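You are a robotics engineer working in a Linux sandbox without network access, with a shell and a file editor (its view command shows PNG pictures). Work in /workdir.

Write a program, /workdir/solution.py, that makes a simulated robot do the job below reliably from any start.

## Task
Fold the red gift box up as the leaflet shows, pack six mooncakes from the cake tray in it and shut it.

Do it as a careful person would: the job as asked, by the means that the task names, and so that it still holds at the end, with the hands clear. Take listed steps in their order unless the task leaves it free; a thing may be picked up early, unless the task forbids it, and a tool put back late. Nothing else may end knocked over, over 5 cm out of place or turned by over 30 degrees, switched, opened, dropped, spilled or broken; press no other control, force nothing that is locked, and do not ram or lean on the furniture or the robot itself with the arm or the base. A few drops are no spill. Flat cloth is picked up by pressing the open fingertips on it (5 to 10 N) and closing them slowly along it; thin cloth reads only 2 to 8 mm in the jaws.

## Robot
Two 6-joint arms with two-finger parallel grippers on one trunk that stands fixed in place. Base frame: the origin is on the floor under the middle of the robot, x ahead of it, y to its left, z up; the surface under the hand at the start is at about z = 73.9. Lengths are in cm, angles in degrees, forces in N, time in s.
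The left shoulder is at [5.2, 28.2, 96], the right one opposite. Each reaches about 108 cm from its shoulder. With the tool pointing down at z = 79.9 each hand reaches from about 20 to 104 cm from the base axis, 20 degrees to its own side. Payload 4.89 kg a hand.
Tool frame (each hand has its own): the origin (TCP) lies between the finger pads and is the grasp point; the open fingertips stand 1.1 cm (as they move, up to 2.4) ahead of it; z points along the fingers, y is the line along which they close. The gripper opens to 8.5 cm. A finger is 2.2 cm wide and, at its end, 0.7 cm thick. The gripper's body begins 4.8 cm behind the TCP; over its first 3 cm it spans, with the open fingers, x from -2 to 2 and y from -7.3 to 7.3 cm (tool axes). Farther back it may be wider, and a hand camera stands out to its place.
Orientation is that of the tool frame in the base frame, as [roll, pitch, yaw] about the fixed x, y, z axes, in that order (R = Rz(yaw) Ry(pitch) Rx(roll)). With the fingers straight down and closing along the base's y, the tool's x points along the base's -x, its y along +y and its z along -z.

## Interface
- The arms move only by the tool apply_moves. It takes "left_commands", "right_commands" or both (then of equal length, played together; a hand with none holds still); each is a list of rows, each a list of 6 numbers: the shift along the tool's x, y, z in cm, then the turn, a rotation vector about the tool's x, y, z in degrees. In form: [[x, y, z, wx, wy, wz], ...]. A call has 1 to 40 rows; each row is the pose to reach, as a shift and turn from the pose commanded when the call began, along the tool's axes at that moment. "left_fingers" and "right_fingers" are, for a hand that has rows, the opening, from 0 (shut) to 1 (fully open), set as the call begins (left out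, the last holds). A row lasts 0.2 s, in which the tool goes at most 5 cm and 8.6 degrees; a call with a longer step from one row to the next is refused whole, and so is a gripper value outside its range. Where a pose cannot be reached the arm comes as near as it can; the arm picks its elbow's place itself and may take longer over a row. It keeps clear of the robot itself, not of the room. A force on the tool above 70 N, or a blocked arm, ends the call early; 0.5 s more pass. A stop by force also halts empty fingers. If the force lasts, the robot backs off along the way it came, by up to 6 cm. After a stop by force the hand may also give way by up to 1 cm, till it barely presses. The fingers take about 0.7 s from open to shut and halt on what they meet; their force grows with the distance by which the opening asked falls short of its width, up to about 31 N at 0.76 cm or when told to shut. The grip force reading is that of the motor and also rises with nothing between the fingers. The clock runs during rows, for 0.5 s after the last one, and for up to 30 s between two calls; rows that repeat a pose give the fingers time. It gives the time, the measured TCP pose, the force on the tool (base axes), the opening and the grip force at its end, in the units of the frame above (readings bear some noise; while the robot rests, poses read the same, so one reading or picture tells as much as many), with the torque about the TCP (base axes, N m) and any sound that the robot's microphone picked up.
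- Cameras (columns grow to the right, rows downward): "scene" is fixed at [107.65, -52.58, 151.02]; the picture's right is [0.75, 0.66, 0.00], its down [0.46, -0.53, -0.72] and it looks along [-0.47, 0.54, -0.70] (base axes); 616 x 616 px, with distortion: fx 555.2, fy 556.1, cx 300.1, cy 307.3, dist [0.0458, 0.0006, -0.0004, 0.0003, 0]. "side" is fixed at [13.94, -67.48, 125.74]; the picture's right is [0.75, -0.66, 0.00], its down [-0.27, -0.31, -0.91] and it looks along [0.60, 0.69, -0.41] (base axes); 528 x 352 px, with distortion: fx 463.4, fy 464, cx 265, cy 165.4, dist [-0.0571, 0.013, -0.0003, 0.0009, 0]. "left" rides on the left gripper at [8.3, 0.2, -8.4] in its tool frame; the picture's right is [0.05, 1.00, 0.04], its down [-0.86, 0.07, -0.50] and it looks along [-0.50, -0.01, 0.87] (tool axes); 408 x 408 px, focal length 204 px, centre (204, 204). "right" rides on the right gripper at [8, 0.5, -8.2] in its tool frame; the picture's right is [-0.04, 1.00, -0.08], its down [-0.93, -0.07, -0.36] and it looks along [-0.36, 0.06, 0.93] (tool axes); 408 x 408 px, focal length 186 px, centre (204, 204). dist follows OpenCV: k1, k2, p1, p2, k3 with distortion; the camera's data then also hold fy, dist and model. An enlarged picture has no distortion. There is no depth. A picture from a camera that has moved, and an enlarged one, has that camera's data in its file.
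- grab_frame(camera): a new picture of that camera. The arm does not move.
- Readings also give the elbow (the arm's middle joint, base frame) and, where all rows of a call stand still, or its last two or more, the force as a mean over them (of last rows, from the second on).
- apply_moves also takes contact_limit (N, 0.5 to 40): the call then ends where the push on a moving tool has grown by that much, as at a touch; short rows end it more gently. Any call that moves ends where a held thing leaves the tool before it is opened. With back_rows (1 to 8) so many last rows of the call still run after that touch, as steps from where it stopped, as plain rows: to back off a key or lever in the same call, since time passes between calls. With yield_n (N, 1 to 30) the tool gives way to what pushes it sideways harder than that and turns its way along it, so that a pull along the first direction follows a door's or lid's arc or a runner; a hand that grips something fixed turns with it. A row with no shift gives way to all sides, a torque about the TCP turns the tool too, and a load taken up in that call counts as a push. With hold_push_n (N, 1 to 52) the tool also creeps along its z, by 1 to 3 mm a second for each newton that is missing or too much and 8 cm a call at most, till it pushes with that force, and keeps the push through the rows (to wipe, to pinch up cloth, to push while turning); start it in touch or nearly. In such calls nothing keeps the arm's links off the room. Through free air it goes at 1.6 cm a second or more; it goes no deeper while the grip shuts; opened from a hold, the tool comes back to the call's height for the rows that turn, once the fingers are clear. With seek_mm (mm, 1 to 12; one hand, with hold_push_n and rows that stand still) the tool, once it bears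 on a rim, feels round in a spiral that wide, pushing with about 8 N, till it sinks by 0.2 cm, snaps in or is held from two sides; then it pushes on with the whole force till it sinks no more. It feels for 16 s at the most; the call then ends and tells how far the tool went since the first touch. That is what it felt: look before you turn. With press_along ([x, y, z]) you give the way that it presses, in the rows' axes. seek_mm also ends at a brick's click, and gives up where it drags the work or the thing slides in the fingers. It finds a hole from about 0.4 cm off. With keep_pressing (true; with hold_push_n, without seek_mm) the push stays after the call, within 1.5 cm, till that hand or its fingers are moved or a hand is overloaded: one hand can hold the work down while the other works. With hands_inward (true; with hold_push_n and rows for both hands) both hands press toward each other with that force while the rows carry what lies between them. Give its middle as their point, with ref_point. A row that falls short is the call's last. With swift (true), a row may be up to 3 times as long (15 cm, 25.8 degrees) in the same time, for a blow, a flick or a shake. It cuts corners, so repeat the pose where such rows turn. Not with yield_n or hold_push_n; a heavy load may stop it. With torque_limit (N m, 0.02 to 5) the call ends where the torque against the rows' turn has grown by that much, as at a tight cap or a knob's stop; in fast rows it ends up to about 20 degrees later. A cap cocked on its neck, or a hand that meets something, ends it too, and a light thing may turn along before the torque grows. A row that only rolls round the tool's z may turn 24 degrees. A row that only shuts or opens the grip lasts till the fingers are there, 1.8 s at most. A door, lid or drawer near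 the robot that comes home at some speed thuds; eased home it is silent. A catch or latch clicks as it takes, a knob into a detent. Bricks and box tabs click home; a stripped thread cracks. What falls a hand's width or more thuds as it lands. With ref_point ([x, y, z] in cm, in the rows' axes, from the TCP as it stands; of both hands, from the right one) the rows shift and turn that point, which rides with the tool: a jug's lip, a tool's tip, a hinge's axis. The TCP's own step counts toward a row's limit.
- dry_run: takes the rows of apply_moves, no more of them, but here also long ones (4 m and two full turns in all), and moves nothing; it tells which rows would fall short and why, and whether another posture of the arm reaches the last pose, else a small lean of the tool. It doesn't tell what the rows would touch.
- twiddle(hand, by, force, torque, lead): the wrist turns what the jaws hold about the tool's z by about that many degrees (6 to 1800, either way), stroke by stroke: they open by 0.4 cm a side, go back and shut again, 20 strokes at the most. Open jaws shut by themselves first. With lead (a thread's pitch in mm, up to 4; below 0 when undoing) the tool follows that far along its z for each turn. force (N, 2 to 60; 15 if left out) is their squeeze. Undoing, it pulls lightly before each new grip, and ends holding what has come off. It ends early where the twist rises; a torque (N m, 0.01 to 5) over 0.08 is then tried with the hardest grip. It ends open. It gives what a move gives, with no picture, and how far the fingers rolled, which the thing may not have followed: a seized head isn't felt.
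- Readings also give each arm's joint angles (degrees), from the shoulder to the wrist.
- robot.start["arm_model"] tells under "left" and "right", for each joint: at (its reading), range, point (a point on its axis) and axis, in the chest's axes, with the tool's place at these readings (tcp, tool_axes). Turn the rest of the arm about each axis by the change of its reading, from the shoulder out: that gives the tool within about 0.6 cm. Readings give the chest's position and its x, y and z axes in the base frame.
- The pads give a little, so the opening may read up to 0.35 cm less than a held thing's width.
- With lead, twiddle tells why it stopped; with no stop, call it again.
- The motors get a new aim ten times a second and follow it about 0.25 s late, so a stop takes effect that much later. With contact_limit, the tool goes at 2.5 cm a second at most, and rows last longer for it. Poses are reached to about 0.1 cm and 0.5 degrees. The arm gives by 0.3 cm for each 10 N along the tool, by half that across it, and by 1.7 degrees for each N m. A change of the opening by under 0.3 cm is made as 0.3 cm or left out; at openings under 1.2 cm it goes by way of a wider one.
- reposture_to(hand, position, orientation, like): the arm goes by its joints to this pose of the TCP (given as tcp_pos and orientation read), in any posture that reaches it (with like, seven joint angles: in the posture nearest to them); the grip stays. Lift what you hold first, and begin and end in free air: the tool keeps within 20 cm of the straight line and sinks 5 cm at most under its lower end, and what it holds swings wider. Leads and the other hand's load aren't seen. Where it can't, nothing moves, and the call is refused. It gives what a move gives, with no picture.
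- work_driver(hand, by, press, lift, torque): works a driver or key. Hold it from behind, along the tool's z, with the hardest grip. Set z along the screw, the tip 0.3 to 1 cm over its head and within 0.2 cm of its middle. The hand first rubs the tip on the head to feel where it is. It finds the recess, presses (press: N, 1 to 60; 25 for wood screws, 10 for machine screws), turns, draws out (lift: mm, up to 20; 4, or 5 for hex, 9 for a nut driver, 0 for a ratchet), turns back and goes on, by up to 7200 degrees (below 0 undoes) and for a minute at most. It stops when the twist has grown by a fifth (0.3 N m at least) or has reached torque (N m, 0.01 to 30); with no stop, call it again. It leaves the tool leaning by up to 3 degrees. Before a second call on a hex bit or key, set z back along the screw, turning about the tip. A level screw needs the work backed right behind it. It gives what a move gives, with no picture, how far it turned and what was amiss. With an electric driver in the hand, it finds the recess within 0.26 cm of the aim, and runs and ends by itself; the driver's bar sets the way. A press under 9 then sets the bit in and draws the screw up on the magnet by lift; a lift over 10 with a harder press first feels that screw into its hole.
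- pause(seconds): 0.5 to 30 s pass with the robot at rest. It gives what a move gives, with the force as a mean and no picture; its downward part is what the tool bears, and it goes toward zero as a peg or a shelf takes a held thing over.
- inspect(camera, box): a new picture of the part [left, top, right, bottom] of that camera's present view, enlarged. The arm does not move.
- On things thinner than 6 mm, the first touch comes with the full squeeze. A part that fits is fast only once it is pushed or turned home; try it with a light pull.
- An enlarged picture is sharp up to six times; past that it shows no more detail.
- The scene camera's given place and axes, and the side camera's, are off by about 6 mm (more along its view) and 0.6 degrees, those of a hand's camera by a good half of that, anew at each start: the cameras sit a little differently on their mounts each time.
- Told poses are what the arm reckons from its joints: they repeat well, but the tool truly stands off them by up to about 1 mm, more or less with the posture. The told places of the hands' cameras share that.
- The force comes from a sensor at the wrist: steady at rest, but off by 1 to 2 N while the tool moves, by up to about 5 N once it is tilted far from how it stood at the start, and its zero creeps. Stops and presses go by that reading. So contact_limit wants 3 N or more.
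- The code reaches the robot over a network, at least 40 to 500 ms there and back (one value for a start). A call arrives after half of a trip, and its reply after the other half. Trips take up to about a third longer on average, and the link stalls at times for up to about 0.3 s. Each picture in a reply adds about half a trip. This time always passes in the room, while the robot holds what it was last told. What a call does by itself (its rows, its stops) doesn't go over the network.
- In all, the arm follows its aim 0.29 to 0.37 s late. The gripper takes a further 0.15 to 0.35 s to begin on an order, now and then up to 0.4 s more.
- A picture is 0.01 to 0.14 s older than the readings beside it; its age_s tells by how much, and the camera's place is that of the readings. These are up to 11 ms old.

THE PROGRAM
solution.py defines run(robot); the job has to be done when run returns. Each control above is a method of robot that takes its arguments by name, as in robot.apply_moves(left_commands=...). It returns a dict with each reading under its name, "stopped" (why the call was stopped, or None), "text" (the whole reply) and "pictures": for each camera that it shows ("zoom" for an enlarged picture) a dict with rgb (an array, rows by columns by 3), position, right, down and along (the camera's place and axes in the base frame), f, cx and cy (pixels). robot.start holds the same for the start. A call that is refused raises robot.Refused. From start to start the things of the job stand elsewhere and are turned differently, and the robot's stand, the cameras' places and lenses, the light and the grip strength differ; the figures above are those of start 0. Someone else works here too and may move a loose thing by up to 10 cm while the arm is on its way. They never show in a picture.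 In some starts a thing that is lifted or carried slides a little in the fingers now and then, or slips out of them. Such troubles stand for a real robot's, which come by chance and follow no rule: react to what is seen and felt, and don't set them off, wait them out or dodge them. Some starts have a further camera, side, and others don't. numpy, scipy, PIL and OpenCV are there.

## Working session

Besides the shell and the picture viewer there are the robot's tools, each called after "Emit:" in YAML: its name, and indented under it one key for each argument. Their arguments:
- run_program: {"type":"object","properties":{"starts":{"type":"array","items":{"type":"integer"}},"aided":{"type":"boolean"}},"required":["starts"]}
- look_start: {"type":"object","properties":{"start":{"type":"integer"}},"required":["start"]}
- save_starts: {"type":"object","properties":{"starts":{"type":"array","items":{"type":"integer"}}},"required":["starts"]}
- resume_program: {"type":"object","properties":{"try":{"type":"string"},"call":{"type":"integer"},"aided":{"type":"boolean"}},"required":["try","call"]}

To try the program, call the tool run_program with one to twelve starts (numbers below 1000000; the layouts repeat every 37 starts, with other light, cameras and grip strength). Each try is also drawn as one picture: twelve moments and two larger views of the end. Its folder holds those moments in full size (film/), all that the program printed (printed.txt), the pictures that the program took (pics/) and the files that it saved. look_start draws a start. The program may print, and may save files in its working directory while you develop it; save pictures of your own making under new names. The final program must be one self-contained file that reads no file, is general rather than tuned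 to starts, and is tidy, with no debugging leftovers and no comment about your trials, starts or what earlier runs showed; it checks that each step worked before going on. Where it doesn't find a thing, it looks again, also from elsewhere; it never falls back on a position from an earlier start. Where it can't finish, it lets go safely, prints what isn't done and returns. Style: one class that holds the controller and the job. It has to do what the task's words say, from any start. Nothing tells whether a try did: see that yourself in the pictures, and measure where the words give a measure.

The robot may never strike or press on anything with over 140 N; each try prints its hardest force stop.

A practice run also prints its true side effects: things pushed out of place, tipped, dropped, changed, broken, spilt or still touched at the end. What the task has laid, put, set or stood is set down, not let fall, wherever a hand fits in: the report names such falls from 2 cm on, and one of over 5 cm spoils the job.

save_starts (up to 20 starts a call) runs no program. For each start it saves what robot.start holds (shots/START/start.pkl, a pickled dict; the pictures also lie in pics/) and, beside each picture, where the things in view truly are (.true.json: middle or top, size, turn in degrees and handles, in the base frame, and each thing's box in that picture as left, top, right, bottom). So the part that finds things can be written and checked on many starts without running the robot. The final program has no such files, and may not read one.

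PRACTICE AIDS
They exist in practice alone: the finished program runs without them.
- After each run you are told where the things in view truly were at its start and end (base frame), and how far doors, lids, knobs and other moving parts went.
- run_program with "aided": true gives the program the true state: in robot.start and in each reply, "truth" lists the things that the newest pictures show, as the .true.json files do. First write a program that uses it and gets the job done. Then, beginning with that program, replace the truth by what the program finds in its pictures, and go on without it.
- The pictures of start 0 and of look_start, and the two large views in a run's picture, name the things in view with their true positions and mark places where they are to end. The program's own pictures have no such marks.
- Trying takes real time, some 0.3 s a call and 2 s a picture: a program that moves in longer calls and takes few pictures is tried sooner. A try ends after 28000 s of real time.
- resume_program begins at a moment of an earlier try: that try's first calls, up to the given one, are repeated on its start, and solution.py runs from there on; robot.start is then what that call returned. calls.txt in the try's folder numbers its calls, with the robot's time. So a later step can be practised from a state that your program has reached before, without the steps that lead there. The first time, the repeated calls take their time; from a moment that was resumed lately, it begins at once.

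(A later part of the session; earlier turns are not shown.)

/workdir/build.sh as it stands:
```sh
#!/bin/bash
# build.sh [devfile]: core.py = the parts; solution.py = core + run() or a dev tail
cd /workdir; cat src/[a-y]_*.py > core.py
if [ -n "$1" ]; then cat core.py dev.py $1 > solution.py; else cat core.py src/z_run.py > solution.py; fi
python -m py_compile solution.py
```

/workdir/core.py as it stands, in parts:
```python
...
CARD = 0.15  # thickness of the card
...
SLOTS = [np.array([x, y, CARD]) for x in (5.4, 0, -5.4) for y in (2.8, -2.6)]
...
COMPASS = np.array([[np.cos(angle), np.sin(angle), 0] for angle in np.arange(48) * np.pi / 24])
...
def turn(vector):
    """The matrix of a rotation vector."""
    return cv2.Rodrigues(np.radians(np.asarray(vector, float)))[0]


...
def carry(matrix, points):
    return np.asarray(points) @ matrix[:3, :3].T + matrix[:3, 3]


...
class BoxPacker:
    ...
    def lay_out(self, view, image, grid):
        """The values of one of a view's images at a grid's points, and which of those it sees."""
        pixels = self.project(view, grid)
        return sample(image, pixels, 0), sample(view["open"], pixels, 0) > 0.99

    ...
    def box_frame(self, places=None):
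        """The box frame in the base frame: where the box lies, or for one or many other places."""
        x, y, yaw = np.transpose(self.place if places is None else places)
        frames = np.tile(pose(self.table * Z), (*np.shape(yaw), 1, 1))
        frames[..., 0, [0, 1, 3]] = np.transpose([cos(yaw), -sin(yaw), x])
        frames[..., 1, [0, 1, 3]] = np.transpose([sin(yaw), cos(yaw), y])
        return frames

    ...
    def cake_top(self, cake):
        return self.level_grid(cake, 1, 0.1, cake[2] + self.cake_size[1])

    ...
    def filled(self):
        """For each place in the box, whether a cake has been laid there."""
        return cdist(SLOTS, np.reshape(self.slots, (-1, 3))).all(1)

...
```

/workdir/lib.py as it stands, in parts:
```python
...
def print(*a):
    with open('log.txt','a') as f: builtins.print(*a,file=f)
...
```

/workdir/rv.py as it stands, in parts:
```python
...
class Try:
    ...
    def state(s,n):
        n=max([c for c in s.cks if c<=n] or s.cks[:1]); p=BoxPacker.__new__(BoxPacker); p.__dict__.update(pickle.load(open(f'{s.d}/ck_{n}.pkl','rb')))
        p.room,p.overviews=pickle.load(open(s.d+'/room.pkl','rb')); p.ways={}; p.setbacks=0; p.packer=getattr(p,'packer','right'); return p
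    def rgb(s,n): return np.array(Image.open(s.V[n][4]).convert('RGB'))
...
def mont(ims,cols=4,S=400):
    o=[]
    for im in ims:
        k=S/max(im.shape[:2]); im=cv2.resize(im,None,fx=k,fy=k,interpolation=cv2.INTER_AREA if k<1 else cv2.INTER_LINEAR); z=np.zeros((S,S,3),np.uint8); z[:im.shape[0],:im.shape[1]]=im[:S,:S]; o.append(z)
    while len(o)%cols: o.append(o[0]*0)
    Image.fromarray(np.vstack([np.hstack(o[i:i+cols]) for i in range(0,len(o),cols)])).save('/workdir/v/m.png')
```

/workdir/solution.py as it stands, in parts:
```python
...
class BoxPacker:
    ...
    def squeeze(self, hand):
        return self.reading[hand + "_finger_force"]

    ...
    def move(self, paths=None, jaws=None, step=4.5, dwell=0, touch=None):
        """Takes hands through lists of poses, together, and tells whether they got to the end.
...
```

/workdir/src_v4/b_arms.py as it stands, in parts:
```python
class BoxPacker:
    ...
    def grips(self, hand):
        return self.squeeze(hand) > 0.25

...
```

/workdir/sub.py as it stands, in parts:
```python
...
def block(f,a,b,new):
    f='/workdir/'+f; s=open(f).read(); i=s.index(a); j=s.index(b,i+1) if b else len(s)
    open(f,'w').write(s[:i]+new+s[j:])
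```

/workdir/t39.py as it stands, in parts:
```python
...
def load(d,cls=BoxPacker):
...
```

```bash
cd /workdir && python - <<'E'
import pickle,glob,numpy as np
np.set_printoptions(linewidth=200,precision=2,suppress=True)
for f in sorted(glob.glob('runs/069_*/grips.pkl')):
    print(f)
    for D,seq in pickle.load(open(f,'rb')):
        m=np.array([np.mean(s[2]) for s in seq]); k=np.argmax(m>0.3)
        print(f'{D} {seq[k][0]:.3f} |',' '.join(f'{x:.1f}' for x in m[k:k+14]),'| w',' '.join(f'{s[1]-seq[k][1]:+.2f}'.replace('0.','.') for s in seq[k-1:k+11]))
E
```

```text
runs/069_start2000/grips.pkl
4.5 4.350 | 1.2 0.6 0.1 0.8 0.8 1.9 1.2 1.8 0.1 0.1 0.1 0.1 0.0 1.0 | w +.07 +.00 +.02 +.02 -.05 +.00 -.05 +.00 -.05 -.14 -.14 -.14
4.5 4.365 | 0.5 0.1 0.0 0.1 0.1 1.2 0.9 1.7 1.1 1.9 0.1 0.1 0.1 0.1 | w +.00 +.00 +.00 +.00 +.00 +.00 -.05 -.05 -.09 -.05 -.09 -.14
4.5 4.305 | 1.0 1.1 0.3 1.1 0.9 1.6 0.8 1.5 2.4 0.0 0.1 0.0 0.1 0.1 | w +.05 +.00 +.00 +.05 -.04 +.00 -.04 -.04 -.04 -.09 +.05 -.16
4.5 4.410 | 0.5 0.2 0.2 0.0 1.2 0.9 0.5 1.3 0.8 1.6 0.7 0.2 0.1 0.1 | w +.10 +.00 +.00 +.00 +.00 -.02 +.00 +.00 -.02 -.02 -.02 -.11
4.5 4.290 | 1.3 1.1 1.7 1.2 1.9 0.1 0.1 0.0 0.0 0.1 0.2 0.2 0.1 0.1 | w +.05 +.00 +.00 -.04 +.00 -.04 -.11 -.11 -.11 -.11 -.11 -.20
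4.5 4.380 | 0.8 0.7 0.5 1.3 0.9 2.0 0.9 1.5 0.0 0.1 0.1 0.7 0.4 0.6 | w +.05 +.00 +.00 +.00 -.02 -.02 -.02 -.02 -.07 -.11 -.11 -.11
runs/069_start2002/grips.pkl
4.6 4.540 | 0.3 0.5 0.4 1.6 0.7 1.7 1.0 1.7 1.9 1.7 2.6 1.6 2.2 2.7 | w +.07 +.00 +.00 +.00 -.03 +.00 -.03 -.03 -.03 -.11 -.11 -.11
4.6 4.480 | 0.8 0.9 0.6 1.6 0.9 1.9 1.7 2.5 1.5 2.4 2.9 2.9 2.8 3.0 | w +.11 +.00 +.08 +.08 +.00 +.08 +.00 +.00 -.03 +.00 -.03 -.03
4.6 4.465 | 1.1 0.4 0.7 1.2 0.9 1.7 1.5 2.3 2.5 3.4 3.0 3.0 3.1 3.0 | w +.08 +.00 +.00 +.08 +.00 +.00 -.03 -.03 -.03 -.07 -.07 -.07
4.6 4.495 | 1.1 0.5 0.6 1.4 0.8 1.6 0.5 1.4 0.8 1.4 1.0 1.8 1.0 0.5 | w +.03 +.00 +.00 +.00 -.08 +.00 -.08 -.08 -.15 -.11 -.15 -.11
runs/069_start2004/grips.pkl
4.5 4.455 | 0.5 0.5 0.4 0.0 1.1 0.7 0.7 1.1 1.2 0.3 1.5 1.2 2.0 0.7 | w +.07 +.00 +.04 +.04 +.04 +.00 +.00 +.04 -.06 -.06 -.06 -.10
4.5 4.380 | 0.8 0.3 0.1 1.4 1.1 1.4 1.0 1.4 2.1 2.4 2.5 2.7 2.9 3.6 | w +.06 +.00 +.00 +.00 -.04 +.00 -.04 +.00 -.04 -.07 -.07 -.07
4.5 4.410 | 1.0 0.5 1.9 0.9 1.7 0.6 0.5 1.2 0.6 1.4 0.9 0.4 0.5 1.2 | w +.04 +.00 +.00 +.00 +.00 -.06 -.10 -.06 -.10 -.10 -.13 -.17
4.5 4.335 | 1.1 0.8 1.4 1.2 1.7 2.6 1.4 1.8 2.2 2.5 2.4 3.0 2.5 2.8 | w +.04 +.00 +.04 +.00 +.00 -.03 -.03 -.03 -.03 -.07 -.07 -.07
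4.5 4.470 | 0.8 0.3 0.1 0.1 0.1 0.9 0.5 1.6 1.0 1.6 2.3 1.6 0.7 1.6 | w +.03 +.00 +.00 +.00 +.00 +.00 -.04 -.04 -.10 -.04 -.10 -.10
4.5 4.320 | 0.9 0.8 1.4 0.9 1.9 1.4 1.5 2.1 1.5 1.7 1.4 2.5 2.5 2.7 | w +.07 +.00 +.03 +.00 +.03 +.00 +.00 -.04 -.04 -.04 -.07 -.07
runs/069_start2009/grips.pkl
4.5 4.455 | 0.4 0.3 0.0 0.1 0.1 0.0 0.1 1.4 0.5 2.1 1.1 2.2 0.5 1.2 | w +.07 +.00 +.00 +.00 +.00 +.00 +.00 +.00 -.03 -.03 -.06 -.03
4.5 4.260 | 0.8 0.8 0.5 1.2 0.8 2.4 1.1 2.0 2.7 0.1 0.0 0.0 0.1 1.4 | w +.03 +.00 +.00 +.00 -.04 +.00 -.04 -.04 -.04 -.07 -.14 -.14
4.5 4.380 | 1.0 0.6 0.6 1.4 0.7 1.8 1.2 2.0 2.9 1.0 1.9 1.2 1.9 2.5 | w +.03 +.00 +.00 +.00 -.03 +.00 -.03 +.00 -.03 -.11 -.11 -.14
4.5 4.365 | 1.2 0.5 0.7 1.8 1.0 1.8 2.4 1.3 0.6 2.0 1.5 2.3 1.6 2.2 | w +.03 +.00 +.00 +.00 -.03 +.00 -.03 -.03 -.11 -.11 -.14 -.14
4.5 4.440 | 0.7 0.3 0.6 0.1 0.0 1.2 0.7 0.5 1.9 0.7 0.4 0.5 1.4 0.7 | w +.07 +.00 +.00 +.00 +.00 +.00 -.03 -.03 +.00 -.03 -.14 -.14
4.5 4.440 | 0.3 0.4 0.1 0.1 0.1 0.0 1.1 1.2 1.7 1.1 1.9 0.1 0.1 0.1 | w +.07 +.00 +.00 +.00 +.00 +.00 +.00 -.06 -.03 -.06 -.03 -.06
```

```bash
cd /workdir && cat src/d_room.py | sed -n 60,119p; cat pk.py; cat slips.py; cat t41.py; cat rv.py
```

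```text
            cakes[:, :2] += change[:-2].reshape(-1, 2)
            size += change[-2:]
        if resize:
            self.cake_size = size
        return list(cakes)

    def cake_top(self, cake):
        return self.level_grid(cake, 1, 0.1, cake[2] + self.cake_size[1])

    def looks_red(self, views, cake):
        """Whether what seems a cake is nearly as red as the card, and so a part of the box or a drawing of it."""
        votes = 0
        for view in views:
            red, seen = self.lay_out(view, view["red"], self.cake_top(cake))
            votes += np.sum(np.sign(red - np.dot([0.3, 0.7], self.card_red[view["camera"]])) * seen)
        return votes > 0

    def shows_pattern(self, view, cake):
        """Whether a cake's top bears the stamped pattern; its underside is plain."""
        hue, _ = self.lay_out(view, view["tones"][1], self.cake_top(cake))
        return np.std(hue - cv2.GaussianBlur(hue, (0, 0), 3)) > 0.02

    def chart_table(self, views):
        """Finds the table's edge next to the robot, the cakes, and the room that tray and leaflet take up."""
        grid = self.level_grid(self.place, 75, 1, 0)
        votes = []
        for view in views:
            warmth, seen = self.lay_out(view, view["tones"][0], grid)
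            votes.append(np.sign(warmth - self.warm_level[view["camera"]]) * seen)
        close = [vote for vote, view in zip(votes, views) if view["camera"] in HANDS]
        top = np.where(np.min(close, 0) < 0, -1, np.max(close, 0))
        near = np.hypot(*(grid[..., :2] - self.place[:2]).T).T < 50
        bins, edges = np.arange(-50, 10, 0.25), []
        for yaw in np.arange(-35, 35.1, 0.5):
            inward = np.array([cos(yaw), sin(yaw)])
            profile = np.histogram((grid[near][:, :2] - self.place[:2]) @ inward, bins, weights=top[near])[0]
            rise = np.convolve(profile, np.repeat([1, -1], 40), "valid")
            edges.append((rise.max(), *inward, self.place[:2] @ inward + bins[rise.argmax() + 40]))
        self.table_edge = np.array(max(edges)[1:])

        cakes = self.spot_cakes(views, self.place[:2] - [0, 20], 55)
        cakes = [cake for cake in cakes if self.inland(cake) > 1 and not self.in_box(cake)]
        cakes = [cake for cake in cakes if np.linalg.norm(cake - np.median(cakes[:5], 0)) < 22][:CAKES]
        self.tray = np.mean(cakes, 0)[:2] if cakes else self.beside_box("right", 0, 35)
        to_cakes = np.min([np.linalg.norm(grid[..., :2] - cake[:2], axis=-1) for cake in cakes] or [np.inf], 0)
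        solid = ndimage.grey_closing((np.sum(votes, 0) <= 0) | (to_cakes < 3), 7) & (self.inland(grid) > 2)
        tall = solid & (self.inland(grid) > 20) & (to_cakes > 9)
        run = np.cumsum(tall, 0)
        run -= np.maximum.accumulate(run * ~tall, 0)
        heights = np.where(solid, np.clip(3 * run, 3, 27), -1)
        self.room = grid[0, 0], ndimage.distance_transform_edt(np.arange(40) > heights[..., None]) - 0.5

    def inland(self, points):
        """How far points lie behind the table's edge."""
        return points[..., :2] @ self.table_edge[:2] - self.table_edge[2]

    def elbow_room(self, points):
        """How far points are from the tray, the leaflet and all that is not known to be bare table."""
        corner, distances = self.room
        return ndimage.map_coordinates(distances, np.moveaxis(points - corner, -1, 0), order=1, mode="nearest")
import sys,re
for run in sys.argv[2:]:
    L=open(f'/workdir/runs/{run}/log.txt').read().split('\n'); out=[L[0]]; prev=[]
    i=next(k for k,l in enumerate(L) if l.startswith('   lid') or 'pack' in l)
    for l in L[i:]:
        l=l.strip()
        if l.startswith('DROPPED'):
            c=eval(l[l.index('['):]); out.append('\n  DROP '+l.split()[2]+' '+str([x[0] for x in c if x[0][1]>-20 or abs(x[0][2]-1.6)>.15]).replace(' ',''))
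        elif l.startswith('pattern'): out.append('p'+l.split()[1][1:])
        elif l.startswith('== lay'): out[-1]+='@'+l.split()[3]
        elif l.startswith('grip'): out.append('->'+','.join(re.search(r'\[(.*)\]',l)[1].split()[:2]))
        elif l.startswith('count'): out.append('cnt(e%s a%d)'%(l.split()[2],l.count('array')))
        elif l.startswith('SLIP?'): out.append('gone')
        elif l.startswith('tipped'): out.append('tip'+l.split()[1][0])
        elif l.startswith(('SLIP','TROUBLE','LOOK F')): out.append(l[:60].replace('RuntimeError: ',''))
    print(run,' '.join(out)[:int(sys.argv[1])])
# counts the grips on cakes in a try from its calls: long runs of short apply_moves calls after a hand picture
import glob,sys,os
for d in sorted(glob.glob('/workdir/runs/'+sys.argv[1]+'*')):
    C=[l.split() for l in open(d+'/calls.txt')]
    fs=sorted(glob.glob(d+'/pics/*.png'),key=lambda f:int(os.path.basename(f).split('_')[0]))
    fs=iter(os.path.basename(f).split('_')[1][0] for f in fs if not os.path.basename(f).startswith('000'))
    s=''.join('.' if c[3] in('apply_moves','pause') else next(fs) for c in C)
    import re
    grips=len(re.findall(r'\.([lr])\.\1\.{8,}',s)); counts=len(re.findall(r'\.([lr])\.+\1zlrz',s)); views=len(re.findall(r'\.([lr])\.+\1z',s))
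    print(d[14:],'grips',grips,'counts',counts,'finds',views-counts,'<--' if (grips,counts)!=(6,1) else '',end=' | ')
from rv import *
ims=[]
for run in sys.argv[1:]:
    d='/workdir/runs/'+run; C=[l.split() for l in open(d+'/calls.txt')]
    fs=sorted(glob.glob(d+'/pics/*.png'),key=lambda f:int(os.path.basename(f).split('_')[0])); it=iter(f for f in fs if not os.path.basename(f).startswith('000'))
    F=[None if c[3] in('apply_moves','pause') else next(it,None) for c in C]
    s=''.join('.' if f is None else os.path.basename(f).split('_')[1][0] for f in F)
    ms=list(re.finditer(r'\.([lr])\.+\1zlrz',s))
    for m in ms:
        ks=[m.start()+1]
        if m is not ms[-1]: ks=[m.end()+re.search('[lr]',s[m.end():]).start()]
        for k in ks:
            im=np.array(Image.open(F[k]).convert('RGB'))[:300,54:354].copy(); cv2.putText(im,f'{run[9:]} {k+1}',(3,14),0,.5,(255,255,255),1); ims.append(im)
mont(ims,5,300)
# rebuilds the program's state and views from a try's folder
import sys,glob,pickle,os; sys.path.insert(0,'/workdir')
from core import *
from PIL import Image
np.set_printoptions(precision=2,suppress=True,linewidth=200)
def many(f):
    out=[]
    with open(f,'rb') as h:
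        while True:
            try: out.append(pickle.load(h))
            except EOFError: return out
class Try:
    def __init__(s,run):
        s.d='/workdir/runs/'+run; V=[v for v in many(s.d+'/views.pkl')]
        fs=sorted((f for f in glob.glob(s.d+'/pics/*.png')),key=lambda f:int(os.path.basename(f).split('_')[0]))
        V=[v for v in V if v[0]>0]; fs=fs[len(fs)-len(V):]
        s.V={v[0]:(*v,f) for v,f in zip(V,fs)}
        s.cks=sorted(int(f.split('ck_')[1][:-4]) for f in glob.glob(s.d+'/ck_*'))
    def state(s,n):
        n=max([c for c in s.cks if c<=n] or s.cks[:1]); p=BoxPacker.__new__(BoxPacker); p.__dict__.update(pickle.load(open(f'{s.d}/ck_{n}.pkl','rb')))
        p.room,p.overviews=pickle.load(open(s.d+'/room.pkl','rb')); p.ways={}; p.setbacks=0; p.packer=getattr(p,'packer','right'); return p
    def rgb(s,n): return np.array(Image.open(s.V[n][4]).convert('RGB'))
    def view(s,p,n):
        _,cam,pic,reading,f=s.V[n]; p.reading=reading; v=p.view(cam,{**pic,'rgb':s.rgb(n)}); v['rgb']=s.rgb(n); return v
def mont(ims,cols=4,S=400):
    o=[]
    for im in ims:
        k=S/max(im.shape[:2]); im=cv2.resize(im,None,fx=k,fy=k,interpolation=cv2.INTER_AREA if k<1 else cv2.INTER_LINEAR); z=np.zeros((S,S,3),np.uint8); z[:im.shape[0],:im.shape[1]]=im[:S,:S]; o.append(z)
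    while len(o)%cols: o.append(o[0]*0)
    Image.fromarray(np.vstack([np.hstack(o[i:i+cols]) for i in range(0,len(o),cols)])).save('/workdir/v/m.png')
```

```bash
cd /workdir && python - <<'E'
import glob,re,numpy as np
for d in sorted(glob.glob('runs/068_*')):
    L=[l.split() for l in open(d+'/moves.txt')]; out=[]
    raw=open(d+'/moves.txt').read().split('\n')
    for i,l in enumerate(L):
        if l[2]=='lay_cake' and L[i-1][2]=='grip_cake':
            def f(j):
                m=re.findall(r'w([\d.]+)/([\d.]+)',raw[j]); m=min(m,key=lambda x:abs(float(x[0])-4.4)); return m[1]
            seq=[f(i-1),f(i)]; j=i+1
            while j<len(L) and L[j][2]=='set_down': seq.append(f(j)); j+=1
            out.append('/'.join(seq[:-1]))
    print(d[9:],' '.join(out))
E
sed -n 1,60p src/d_room.py
```

```text
start2000 1.5/1.1/1.2/1.7 2.5/1.7/2.2/2.5 1.7/1.5/1.5/1.7 23.3 1.5 1.5/1.4/1.3/1.3 1.5/1.6/1.5/1.6 1.6/1.5/1.8/1.4 2.2/2.2/2.3/2.2
start2001 2.2/2.2/1.4/1.8 1.8/1.6/2.0/1.3 1.8/1.4/1.4/1.9 3.3 1.9/1.1/1.8/1.8 1.5 2.5/2.4/2.7/2.2 1.8/1.5/1.0/1.6 2.2/1.3/1.8/1.9
start2002 2.5/1.8/1.2/1.4 1.5 2.0/1.5/0.7/1.8 2.5/2.1/1.3/1.5 1.8/1.6/1.9/1.7 1.9/1.6/1.4/1.3 1.7 2.7/2.5/2.0/1.9 1.6/1.8/1.5/1.8
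start2003 1.5/1.6/1.5/1.8 1.9/1.8/1.7/1.6 1.7 1.5/1.1/1.4/1.4 1.5/2.0/0.1/0.5 1.6/1.6/1.5/1.7
start2004 1.7/1.8/1.6/1.6 2.0/1.6/2.0/1.5 2.0/1.6/1.8/1.4 1.7/1.9/2.1/2.4 1.6 2.2/2.4/2.7/2.1 1.5 1.7/1.7/2.0/2.4 1.7/1.8/1.5/1.7
start2005 2.0/0.9/1.7/1.7 1.6/1.6/1.4/1.9 2.1 1.5/1.7/2.1/1.6 1.9 1.9/1.7/1.4/1.8 1.6/2.0/1.8/1.6
start2006 1.6/1.8/1.3/1.8 2.4/2.2/1.8/2.3 2.1 1.8/1.2/1.4/1.0 2.2/1.9/1.6/2.3 2.0/1.8/0.8/1.6 1.5 1.6/0.2
start2007 1.9 2.1/0.0 1.9/0.0 1.9/0.0 1.5 1.6/0.0 1.8/0.1 1.8/0.0 1.7/0.0 1.5/0.0 2.8/0.1 1.7/0.1 1.8/0.0 1.5/0.0 1.9/0.1 1.7/0.0 1.6/0.2 1.5/0.0 1.6/0.0 1.8/0.1 1.9/0.1 1.9/0.1 2.5/0.0 1.6/0.1 1.5/0.1 2.3/0.1 1.8/0.0 2.2/0.0 2.3/0.0 1.8/0.0 2.1/0.0 1.7/0.0 1.8/0.0 2.4/0.1 1.6/0.0 1.5/0.2
start2008 2.8/2.4/2.4/2.3 2.3/2.1/1.4/1.6 1.9/1.5/1.4/1.7 2.1 2.0/1.4/1.6/1.9 1.6 0.1/0.1/0.1/0.0
start2009 1.5/1.2/1.3/1.5 1.8/0.9/1.2/1.5 1.6/0.6/0.7/1.3 1.5 1.8/0.0 1.6 1.6/1.8/1.6/0.9 1.5/1.7/1.3/1.2 2.0/1.7/2.5/1.8

    # ---------------------------------------------------------------- seeing the cakes and the table

    def cake_outline(self, view, cakes, diameter, height):
        """Points round each cake (x, y, height of its foot): on its top's far rim and its rounded foot's near rim."""
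        ring = cakes[..., None, :] + COMPASS * diameter / 2
        far = (cakes - view["pose"][:3, 3]) @ COMPASS.T > -diameter / 2
        return ring + Z * (self.table + np.where(far[..., None], height, 0.6))

    def spot_cakes(self, views, middle, radius, foot=TRAY):
        """Rough places of cakes, the clearest first: where edges run along a cake's outline in the views."""
        cell = 0.25
        grids = [self.level_grid(middle, radius + 3, cell, height) for height in (foot, foot + self.cake_size[1])]
        total = count = warm = 0
        for view in views:
            fields = []
            for grid in grids:
                pixels = self.project(view, grid)
                tones = [sample(tone, pixels, 0) for tone in view["tones"]]
                slopes = [dx + 1j * dy for dx, dy in (np.gradient(cv2.GaussianBlur(tone, (0, 0), 0.8), cell) for tone in tones)]
                seen = ndimage.minimum_filter(sample(view["open"], pixels, 0) > 0.99, 5)
                strength = sum(abs(slope) ** 2 for slope in slopes) + 0.08
                fields.append((sum(slope ** 2 for slope in slopes) / strength * seen, seen))
            warm = warm + np.sign(tones[0] - self.warm_level[view["camera"]]) * seen
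            for way in COMPASS[::2]:
                far = (grids[0] - view["pose"][:3, 3]) @ way > -self.cake_size[0] / 2
                shift = -np.round(way[:2] * self.cake_size[0] / 2 / cell).astype(int)
                edge, seen = (np.where(far, np.roll(top, shift, (0, 1)), np.roll(low, shift, (0, 1)))
                              for low, top in zip(*fields))
                total, count = total + (edge / complex(*way[:2]) ** 2).real, count + seen
        score = total / (count + 4) * (ndimage.minimum_filter(warm, 7) > 0)
        peaks = (score == ndimage.maximum_filter(score, 23)) & (score > 0.33)
        return list((grids[0][peaks] - Z * self.table)[np.argsort(-score[peaks])])

    def measure_cakes(self, views, cakes, resize=False):
        """Exact places of cakes from the sharpest edges near their outlines; with `resize`, their size too."""
        steps = np.arange(-0.8, 0.81, 0.05)
        cakes, size = np.array(cakes), self.cake_size.copy()
        for spread in (0.5, 0.3, 0.25):
            rows, offsets = [], []
            for view in views:
                ring = self.cake_outline(view, cakes, *size)
                pixels = self.project(view, ring[:, :, None] + steps[:, None] * COMPASS[:, None])
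                slope = np.linalg.norm([ndimage.gaussian_filter1d(sample(tone, pixels, 0), 1.5, order=1, mode="nearest")
                                        for tone in view["tones"]], axis=0)
                best = np.argmax(slope * np.exp(-(steps / spread) ** 4 / 8), -1)
                good = (sample(view["open"], pixels, 0).min(-1) > 0.99) & (slope.max(-1) > 0.0125)
                rays = ring - view["pose"][:3, 3]
                lean = np.sum(rays * COMPASS, -1) / -rays[..., 2]
                for cake, way in zip(*np.nonzero(good)):
                    by_shift = np.outer(np.arange(len(cakes)) == cake, COMPASS[way, :2])
                    rows.append(np.append(by_shift, [0.5, max(lean[cake, way], 0)]))
                    offsets.append(steps[best[cake, way]])
            prior = np.diag([0.3] * 2 * len(cakes) + [0.5 if resize else 5] * 2)
            rows, offsets = np.vstack([*rows, prior]), np.append(offsets, np.zeros(len(prior)))
            change = np.zeros(len(prior))
            for _ in range(8):
                weight = 1 / np.hypot(1, (offsets - rows @ change) / 0.1)
                change = np.linalg.lstsq(rows * weight[:, None], offsets * weight, rcond=None)[0]
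            cakes[:, :2] += change[:-2].reshape(-1, 2)
```

```bash
cd /workdir && ls runs/060_start1068; cat runs/060_start1068/printed.txt; for r in 054 055 056 057 058 059 060; do python slips.py $r 2>/dev/null | tr '|' '\n' | grep -c grips;  python slips.py $r 2>/dev/null | tr '|' '\n' | grep -- '<--'; done; grep -l SLIP runs/0[345]*/log.txt; ls -d runs/0[345]*/log.txt | wc -l; cat sub.py
```

```text
calls.txt
film
film.png
pics
printed.txt
solution.py
Not done, as the work makes no headway. Still to fold: lid. Cakes still to pack: 1.
12
 054_start1012 grips 7 counts 2 finds 2 <-- 
12
 055_start1027 grips 0 counts 0 finds 0 <-- 
1
056_start1027 grips 0 counts 0 finds 0 <-- 
0
12
 058_start1068 grips 0 counts 0 finds 0 <-- 
1
059_start1068 grips 7 counts 2 finds 3 <-- 
12
runs/038_start4/log.txt
runs/050_start20/log.txt
runs/050_start21/log.txt
runs/050_start26/log.txt
runs/050_start31/log.txt
runs/051_start39/log.txt
runs/051_start45/log.txt
runs/051_start63/log.txt
runs/051_start64/log.txt
runs/051_start66/log.txt
runs/059_start1068/log.txt
60
def sub(f,*pairs):
    f='/workdir/'+f; s=open(f).read()
    for a,b in pairs:
        assert a in s,(f,a); s=s.replace(a,b)
    open(f,'w').write(s)
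def block(f,a,b,new):
    f='/workdir/'+f; s=open(f).read(); i=s.index(a); j=s.index(b,i+1) if b else len(s)
    open(f,'w').write(s[:i]+new+s[j:])
```

```bash
cd /workdir && python - <<'E'
from sub import *
block('src/g_pack.py','    def grip_cake(self):','    def set_down','''    def mean_squeeze(self):
        """The force of the jaws on a cake, which is near the noise and so is read several times."""
        return np.mean([self.robot.pause(seconds=0.5)[self.packer + "_finger_force"] for _ in range(4)])

    def grip_cake(self):
        """Narrows the grip till it just holds; jaws asked a millimetre under a cake's width would dent it."""
        for opening in self.cake_size[0] + np.arange(0.27, -0.9, -0.015):
            self.move(jaws={self.packer: opening}, dwell=2)
            if self.squeeze(self.packer) > 0.6 and self.mean_squeeze() > 1.15:
                return
            self.move(jaws={self.packer: opening + 0.4}, dwell=1)  # the jaws make no small step but by way of a larger one
        raise RuntimeError("the jaws found no cake")

    def holds_cake(self):
        return self.squeeze(self.packer) > 0.65 or self.mean_squeeze() > 0.3

''')
E
./build.sh; cp final_v4.py solution.py
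for r in 2003 2005 2006 2008; do echo $r; grep -n -E "DROPPED|count:|SLIP|spot" runs/068_start$r/log.txt | cut -c1-330 | grep -A4 DROPPED | head -24; done
```

```text
2003
99:   DROPPED at -7.0 [([5.5, 3.0, 1.5], {'tilt': 0, 'foot_top_z': [73.6, 76.2]}), ([5.6, -2.4, 1.5], {'tilt': 0, 'foot_top_z': [73.6, 76.2]}), ([-0.1, -4.9, 2.6], {'tilt': 91, 'foot_top_z': [72.6, 79.3]}), ([-0.9, -22.9, 1.7], {'tilt': 0, 'foot_top_z': [73.8, 76.4]}), ([5.3, -24.5, 1.7], {'tilt': 0, 'foot_top_z': [73.8, 76.4]})
100:   SLIP
102:   spot 372 5
103:   count: empty 4 astray [array([79.94,  8.12,  0.15])]
106:   spot 374 2
2005
93:   DROPPED at 0.0 [([5.2, 2.7, 1.4], {'tilt': 0, 'foot_top_z': [74.4, 76.9]}), ([5.3, -2.5, 1.4], {'tilt': 0, 'foot_top_z': [74.4, 76.9]}), ([-0.1, 0.0, 1.4], {'tilt': 0, 'foot_top_z': [74.4, 76.9]}), ([21.8, -30.0, 1.5], {'tilt': 0, 'foot_top_z': [74.6, 77.1]}), ([8.7, -37.8, 1.5], {'tilt': 0, 'foot_top_z': [74.6, 77.1]}), (
94:   SLIP
96:   spot 368 3
97:   count: empty 4 astray [array([67.39,  1.4 ,  0.15])]
100:   spot 370 2
--
119:   DROPPED at -4.0 [([5.3, 2.8, 1.4], {'tilt': 0, 'foot_top_z': [74.4, 76.9]}), ([5.4, -2.5, 1.4], {'tilt': 0, 'foot_top_z': [74.4, 76.9]}), ([-0.1, 2.8, 1.4], {'tilt': 0, 'foot_top_z': [74.4, 76.9]}), ([-0.1, -3.6, 1.4], {'tilt': 0, 'foot_top_z': [74.4, 76.9]}), ([8.9, -37.8, 1.5], {'tilt': 0, 'foot_top_z': [74.6, 77.1]}), 
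120:   SLIP
122:   spot 463 4
123:   count: empty 3 astray [array([66.88, -2.08,  0.15])]
126:   spot 465 3
2006
94:   DROPPED at -2.0 [([5.5, 2.7, 1.4], {'tilt': 0, 'foot_top_z': [73.9, 76.4]}), ([5.4, -2.7, 1.4], {'tilt': 0, 'foot_top_z': [73.9, 76.4]}), ([-0.1, -1.8, 1.4], {'tilt': 0, 'foot_top_z': [73.9, 76.4]}), ([-5.2, -32.8, 1.6], {'tilt': 0, 'foot_top_z': [74.1, 76.6]}), ([-10.9, -22.8, 1.6], {'tilt': 0, 'foot_top_z': [74.1, 76.6]}
95:   SLIP
97:   spot 427 3
98:   count: empty 4 astray [array([67.17, 24.13,  0.15])]
101:   spot 429 2
--
141:   DROPPED at -2.0 [([5.1, 2.7, 1.4], {'tilt': 0, 'foot_top_z': [73.9, 76.4]}), ([5.0, -2.7, 1.4], {'tilt': 0, 'foot_top_z': [73.9, 76.4]}), ([-0.4, 2.8, 1.4], {'tilt': 0, 'foot_top_z': [73.9, 76.4]}), ([-0.5, -2.7, 1.4], {'tilt': 0, 'foot_top_z': [73.9, 76.4]}), ([-5.9, 2.8, 1.4], {'tilt': 0, 'foot_top_z': [73.9, 76.4]}), (
142:   SLIP
144:   spot 640 6
145:   count: empty 1 astray [array([64.36, 18.71,  0.15])]
148:   spot 642 2
2008
109:   DROPPED at -24.0 [([5.4, 2.9, 1.5], {'tilt': 0, 'foot_top_z': [74.1, 76.7]}), ([5.3, -2.6, 1.5], {'tilt': 0, 'foot_top_z': [74.1, 76.7]}), ([0.1, 2.8, 1.5], {'tilt': 0, 'foot_top_z': [74.1, 76.7]}), ([-3.1, -23.7, 2.0], {'tilt': 11, 'foot_top_z': [74.2, 77.7]}), ([3.6, -37.8, 1.7], {'tilt': 0, 'foot_top_z': [74.3, 76.8]})
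110:   SLIP
112:   spot 402 3
113:   count: empty 3 astray []
116:   spot 407 3
--
135:   DROPPED at -7.0 [([5.5, 3.0, 1.5], {'tilt': 0, 'foot_top_z': [74.1, 76.7]}), ([5.4, -2.5, 1.5], {'tilt': 0, 'foot_top_z': [74.1, 76.7]}), ([0.1, 2.9, 1.5], {'tilt': 0, 'foot_top_z': [74.1, 76.7]}), ([0.1, -2.4, 1.5], {'tilt': 0, 'foot_top_z': [74.1, 76.7]}), ([-5.4, -4.8, 2.4], {'tilt': 91, 'foot_top_z': [73.8, 78.7]}), (
136:   SLIP
138:   spot 477 5
139:   count: empty 2 astray [array([62.64, 17.95,  0.15])]
142:   spot 479 1
```

```bash
cd /workdir && cat > t48.py <<'E'
from rv import *
ims=[]
for run,n in (('068_start2003',372),('068_start2006',640),('068_start2008',477),('068_start2005',463)):
    T=Try(run); ns=[k for k in sorted(T.V) if n-7<=k<=n+4]; print([(k,T.V[k][1]) for k in ns])
    for k in ns[:2]: ims.append(T.rgb(k)[40:300,74:334])
    for k in ns[-2:]: ims.append(T.rgb(k))
mont(ims,4,300)
E
python t48.py
```

```text
[(366, 'right'), (368, 'right'), (369, 'scene'), (370, 'left'), (371, 'right'), (372, 'scene'), (374, 'right'), (376, 'right')]
[(634, 'right'), (636, 'right'), (637, 'scene'), (638, 'left'), (639, 'right'), (640, 'scene'), (642, 'right'), (644, 'right')]
[(471, 'right'), (473, 'right'), (474, 'scene'), (475, 'left'), (476, 'right'), (477, 'scene'), (479, 'right'), (481, 'right')]
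[(457, 'right'), (459, 'right'), (460, 'scene'), (461, 'left'), (462, 'right'), (463, 'scene'), (465, 'right'), (467, 'right')]
```

View /workdir/v/m.png

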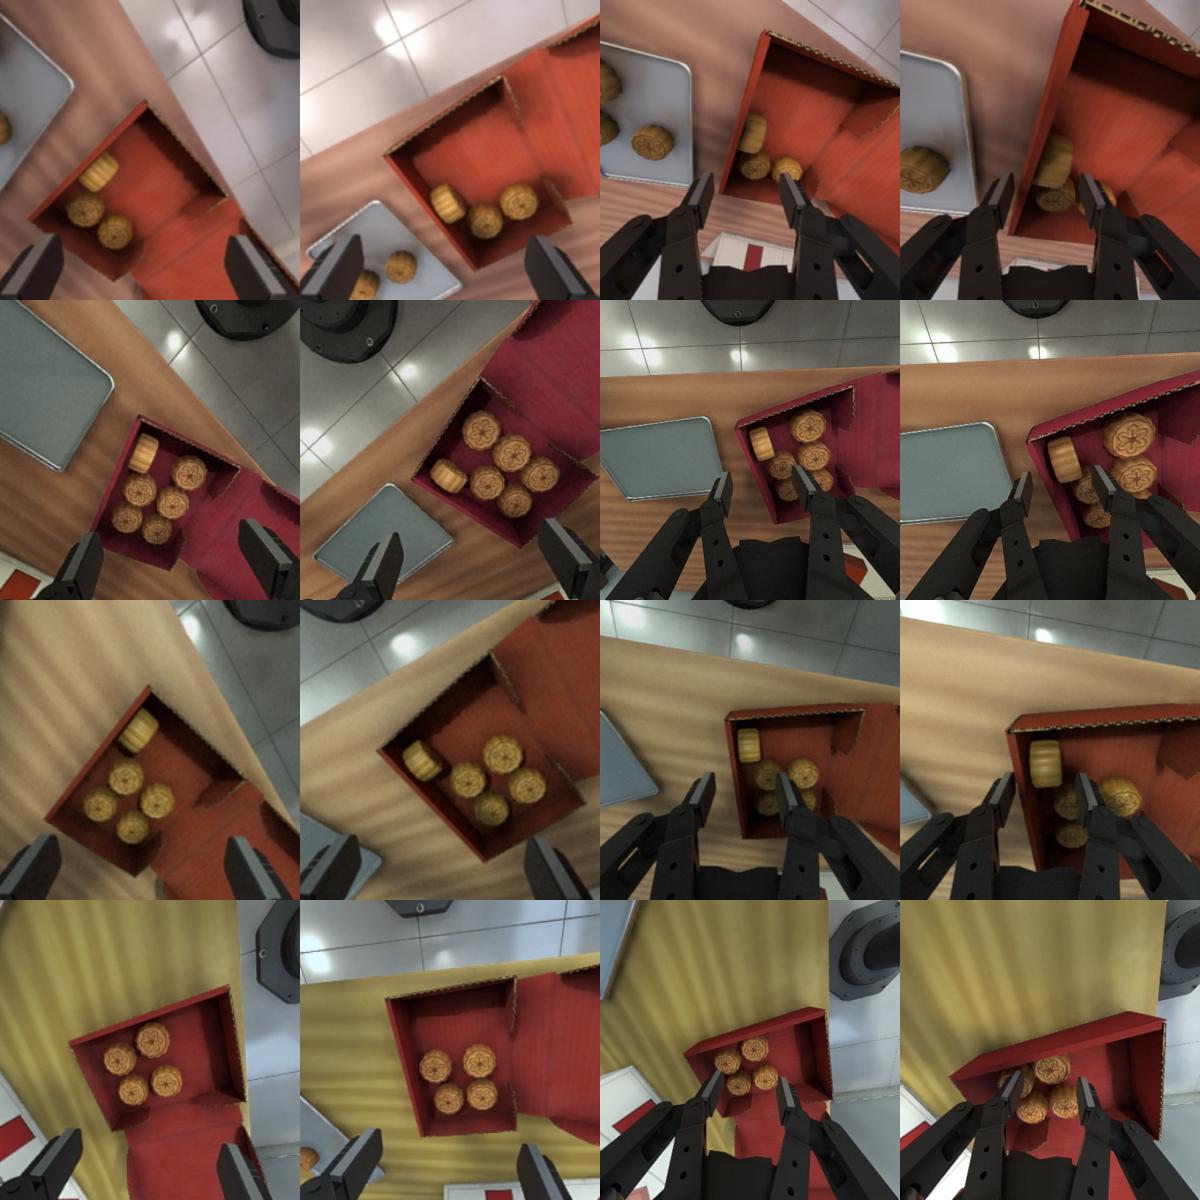

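```bash
cd /workdir && cat > t49.py <<'E'
from rv import *
import time
def spot_standing(self, views):
    radius, half = self.cake_size / 2
    edges = np.vstack([COMPASS[::3] * (radius - 0.2) + side * (half - 0.3) * Z for side in (-1, 1)])
    spots = np.mgrid[-8:8.1:0.2, -5.6:5.7:0.2, CARD:1].reshape(3, -1).T
    laid = np.array(SLOTS)[self.filled(), :2]
    def cover(rotation, height):
        points = spots[:, None] + height * Z + edges @ rotation.T
        good = np.all(np.linalg.norm(points[..., None, :2] - laid, axis=-1) > radius, -1)
        for view in views:
            red, seen = self.lay_out(view, view["red"], carry(self.box_frame(), points))
            good &= seen & (red < np.dot([0.3, 0.7], self.card_red[view["camera"]]))
        return good.mean(1)
    yaws = np.arange(0, 180, 10)
    covers = np.array([cover(turn(yaw * Z) @ turn(90 * Y), radius) for yaw in yaws])
    flat = cover(np.eye(3), half)
    way, spot = np.nonzero(covers > covers.max() - 0.05)
    return flat.max().round(2), spots[flat>flat.max()-.05].mean(0)[:2], covers.max().round(2), spots[spot].mean(0)[:2], (np.angle(np.exp(2j * np.radians(yaws[way])).sum(), True) / 2).round(), len(way)
for run in sys.argv[1:]:
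    T=Try(run); L=open(T.d+'/log.txt').read().split('\n')
    for i,l in enumerate(L):
        if 'DROPPED' in l:
            c=eval(l[l.index('['):]); n=int(next(x for x in L[i:] if x.startswith('   spot')).split()[1])
            p=T.state(n-7); q=T.state(n+1); p.place=q.place
            views=[T.view(p,k) for k in (n-6,n-4)]
            laid=np.array(SLOTS)[p.filled(),:2]
            tr=[(x[0],x[1]['tilt']) for x in c if abs(x[0][1])<7 and abs(x[0][0])<9 and all(np.linalg.norm(x[0][:2]-s)>1 for s in laid)]
            t=time.time(); print(run[9:],n,len(laid),tr,*spot_standing(p,views),round(time.time()-t,1))
E
python t49.py $(cd runs; ls -d 068_* 064_*) 2>&1 | tail -40
```

```text
Traceback (most recent call last):
  File "/workdir/t49.py", line 21, in <module>
    T=Try(run); L=open(T.d+'/log.txt').read().split('\n')
  File "/workdir/rv.py", line 14, in __init__
    s.d='/workdir/runs/'+run; V=[v for v in many(s.d+'/views.pkl')]
                                            ~~~~^^^^^^^^^^^^^^^^^^
  File "/workdir/rv.py", line 8, in many
    with open(f,'rb') as h:
         ~~~~^^^^^^^^
FileNotFoundError: [Errno 2] No such file or directory: '/workdir/runs/064_start1008/views.pkl'
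```

```bash
cd /workdir && python t49.py $(cd runs; ls -d 068_*) 2>&1 | tail -40
```

```text
2000 437 3 [] 1.0 [-7.67  2.31] 1.0 [-7.59  2.5 ] -7.0 261 0.7
2000 504 3 [] 0.41 [ 5.8  -0.44] 0.44 [2.75 1.2 ] -26.0 4 0.7
2001 433 3 [([0.2, -2.6, 1.4], 0)] 1.0 [-4.7  1.1] 1.0 [ 3.75 -3.21] -42.0 161 0.7
2001 526 4 [([-5.8, -1.1, 1.4], 180)] 1.0 [-6.  -0.9] 1.0 [-6.05 -1.01] -88.0 57 0.6
2002 314 1 [] 1.0 [ 7.73 -3.79] 1.0 [ 7.39 -3.31] -21.0 3275 0.5
2002 493 5 [] 0.44 [ 2.57 -1.2 ] 0.5 [-2.4  0.1] 0.0 2 0.7
2003 372 2 [([-0.1, -4.9, 2.6], 91)] 0.59 [ 0.52 -5.24] 1.0 [ 0.23 -5.01] -90.0 21 0.6
2004 406 4 [] 1.0 [-6.47  1.25] 1.0 [-4.98  1.34] 26.0 192 0.7
2004 495 5 [([-5.1, -2.0, 1.5], 180)] 1.0 [-5.17 -1.98] 1.0 [-5.24 -1.96] -15.0 222 0.7
2005 368 2 [([-0.1, 0.0, 1.4], 0)] 1.0 [-0.58  1.78] 1.0 [-1.    2.96] -15.0 232 0.6
2005 463 3 [([-0.1, -3.6, 1.4], 0)] 1.0 [-0.03 -3.63] 1.0 [-0.17 -3.61] -59.0 38 0.6
2006 427 2 [([-0.1, -1.8, 1.4], 0)] 1.0 [-1.74 -1.57] 1.0 [-1.59 -2.93] 1.0 1282 0.6
2006 640 5 [([-6.0, -4.5, 2.5], 91)] 0.59 [-5.64 -4.27] 1.0 [-5.79 -4.53] 90.0 27 0.7
2007 304 0 [] 0.5 [ 8.  -5.6] 0.66 [ 8.   -5.28] -12.0 15 0.5
2007 457 0 [] 0.0 [0. 0.] 0.0 [0. 0.] 0.0 83106 0.5
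2008 402 3 [] 1.0 [-5.95  1.73] 1.0 [ 4.46 -0.68] -77.0 470 0.6
2008 477 4 [([-5.4, -4.8, 2.4], 91)] 0.59 [-4.99 -4.77] 1.0 [-5.69 -5.14] 87.0 7 0.7
2009 421 3 [] 1.0 [-3.88  0.56] 1.0 [-3.78  0.47] 8.0 69 0.6
2009 505 3 [] 0.34 [4.53 1.33] 0.41 [3.27 0.02] -18.0 11 0.6
```

```bash
cd /workdir && cat > t50.py <<'E'
from rv import *
ims=[]
for run in sys.argv[1:]:
    T=Try(run); L=open(T.d+'/log.txt').read().split('\n')
    i=max(i for i,l in enumerate(L) if 'DROPPED' in l)
    n=int(next(x for x in L[i:] if x.startswith('   spot')).split()[1])
    p=T.state(n-7); q=T.state(n+1); p.place=q.place
    v=T.view(p,n-6); g=carry(p.box_frame(),np.mgrid[-8:8.1:0.2, -5.6:5.7:0.2, 2.6:3].reshape(3, -1).T)
    red,seen=p.lay_out(v,v['red'],g); laid=carry(p.box_frame(),np.array(SLOTS)[p.filled()])-p.table*Z
    cr=np.concatenate([p.lay_out(v,v['red'],p.cake_top(c))[0].ravel() for c in laid]) if len(laid) else [0]
    print(run[9:],np.array(p.card_red[v['camera']]),'box',np.percentile(red[seen],[2,30,50,70,90]),'cake',np.percentile(cr,[10,50,90]))
    ims.append(cv2.applyColorMap(np.uint8(np.clip(v['red'][40:300,74:334]/0.7,0,1)*255),cv2.COLORMAP_TURBO)[...,::-1])
mont(ims,5,240)
E
python t50.py $(cd runs; ls -d 068_*)
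```

```text
2000 [0.2  0.44] box [0.19 0.34 0.44 0.45 0.47] cake [0.19 0.2  0.24]
2001 [0.13 0.45] box [0.17 0.23 0.4  0.45 0.47] cake [0.19 0.21 0.25]
2002 [0.09 0.41] box [0.11 0.14 0.26 0.41 0.45] cake [0.12 0.12 0.15]
2003 [0.16 0.39] box [0.16 0.31 0.4  0.42 0.43] cake [0.17 0.18 0.2 ]
2004 [0.15 0.36] box [0.13 0.16 0.2  0.34 0.38] cake [0.14 0.15 0.18]
2005 [0.05 0.41] box [0.16 0.22 0.41 0.44 0.46] cake [0.16 0.17 0.2 ]
2006 [0.16 0.44] box [0.15 0.18 0.21 0.35 0.46] cake [0.17 0.18 0.21]
2007 [0.14 0.43] box [0.43 0.45 0.46 0.47 0.48] cake [0. 0. 0.]
2008 [0.07 0.33] box [0.08 0.12 0.26 0.33 0.35] cake [0.09 0.1  0.12]
2009 [0.17 0.35] box [0.16 0.28 0.36 0.38 0.4 ] cake [0.16 0.17 0.2 ]
```

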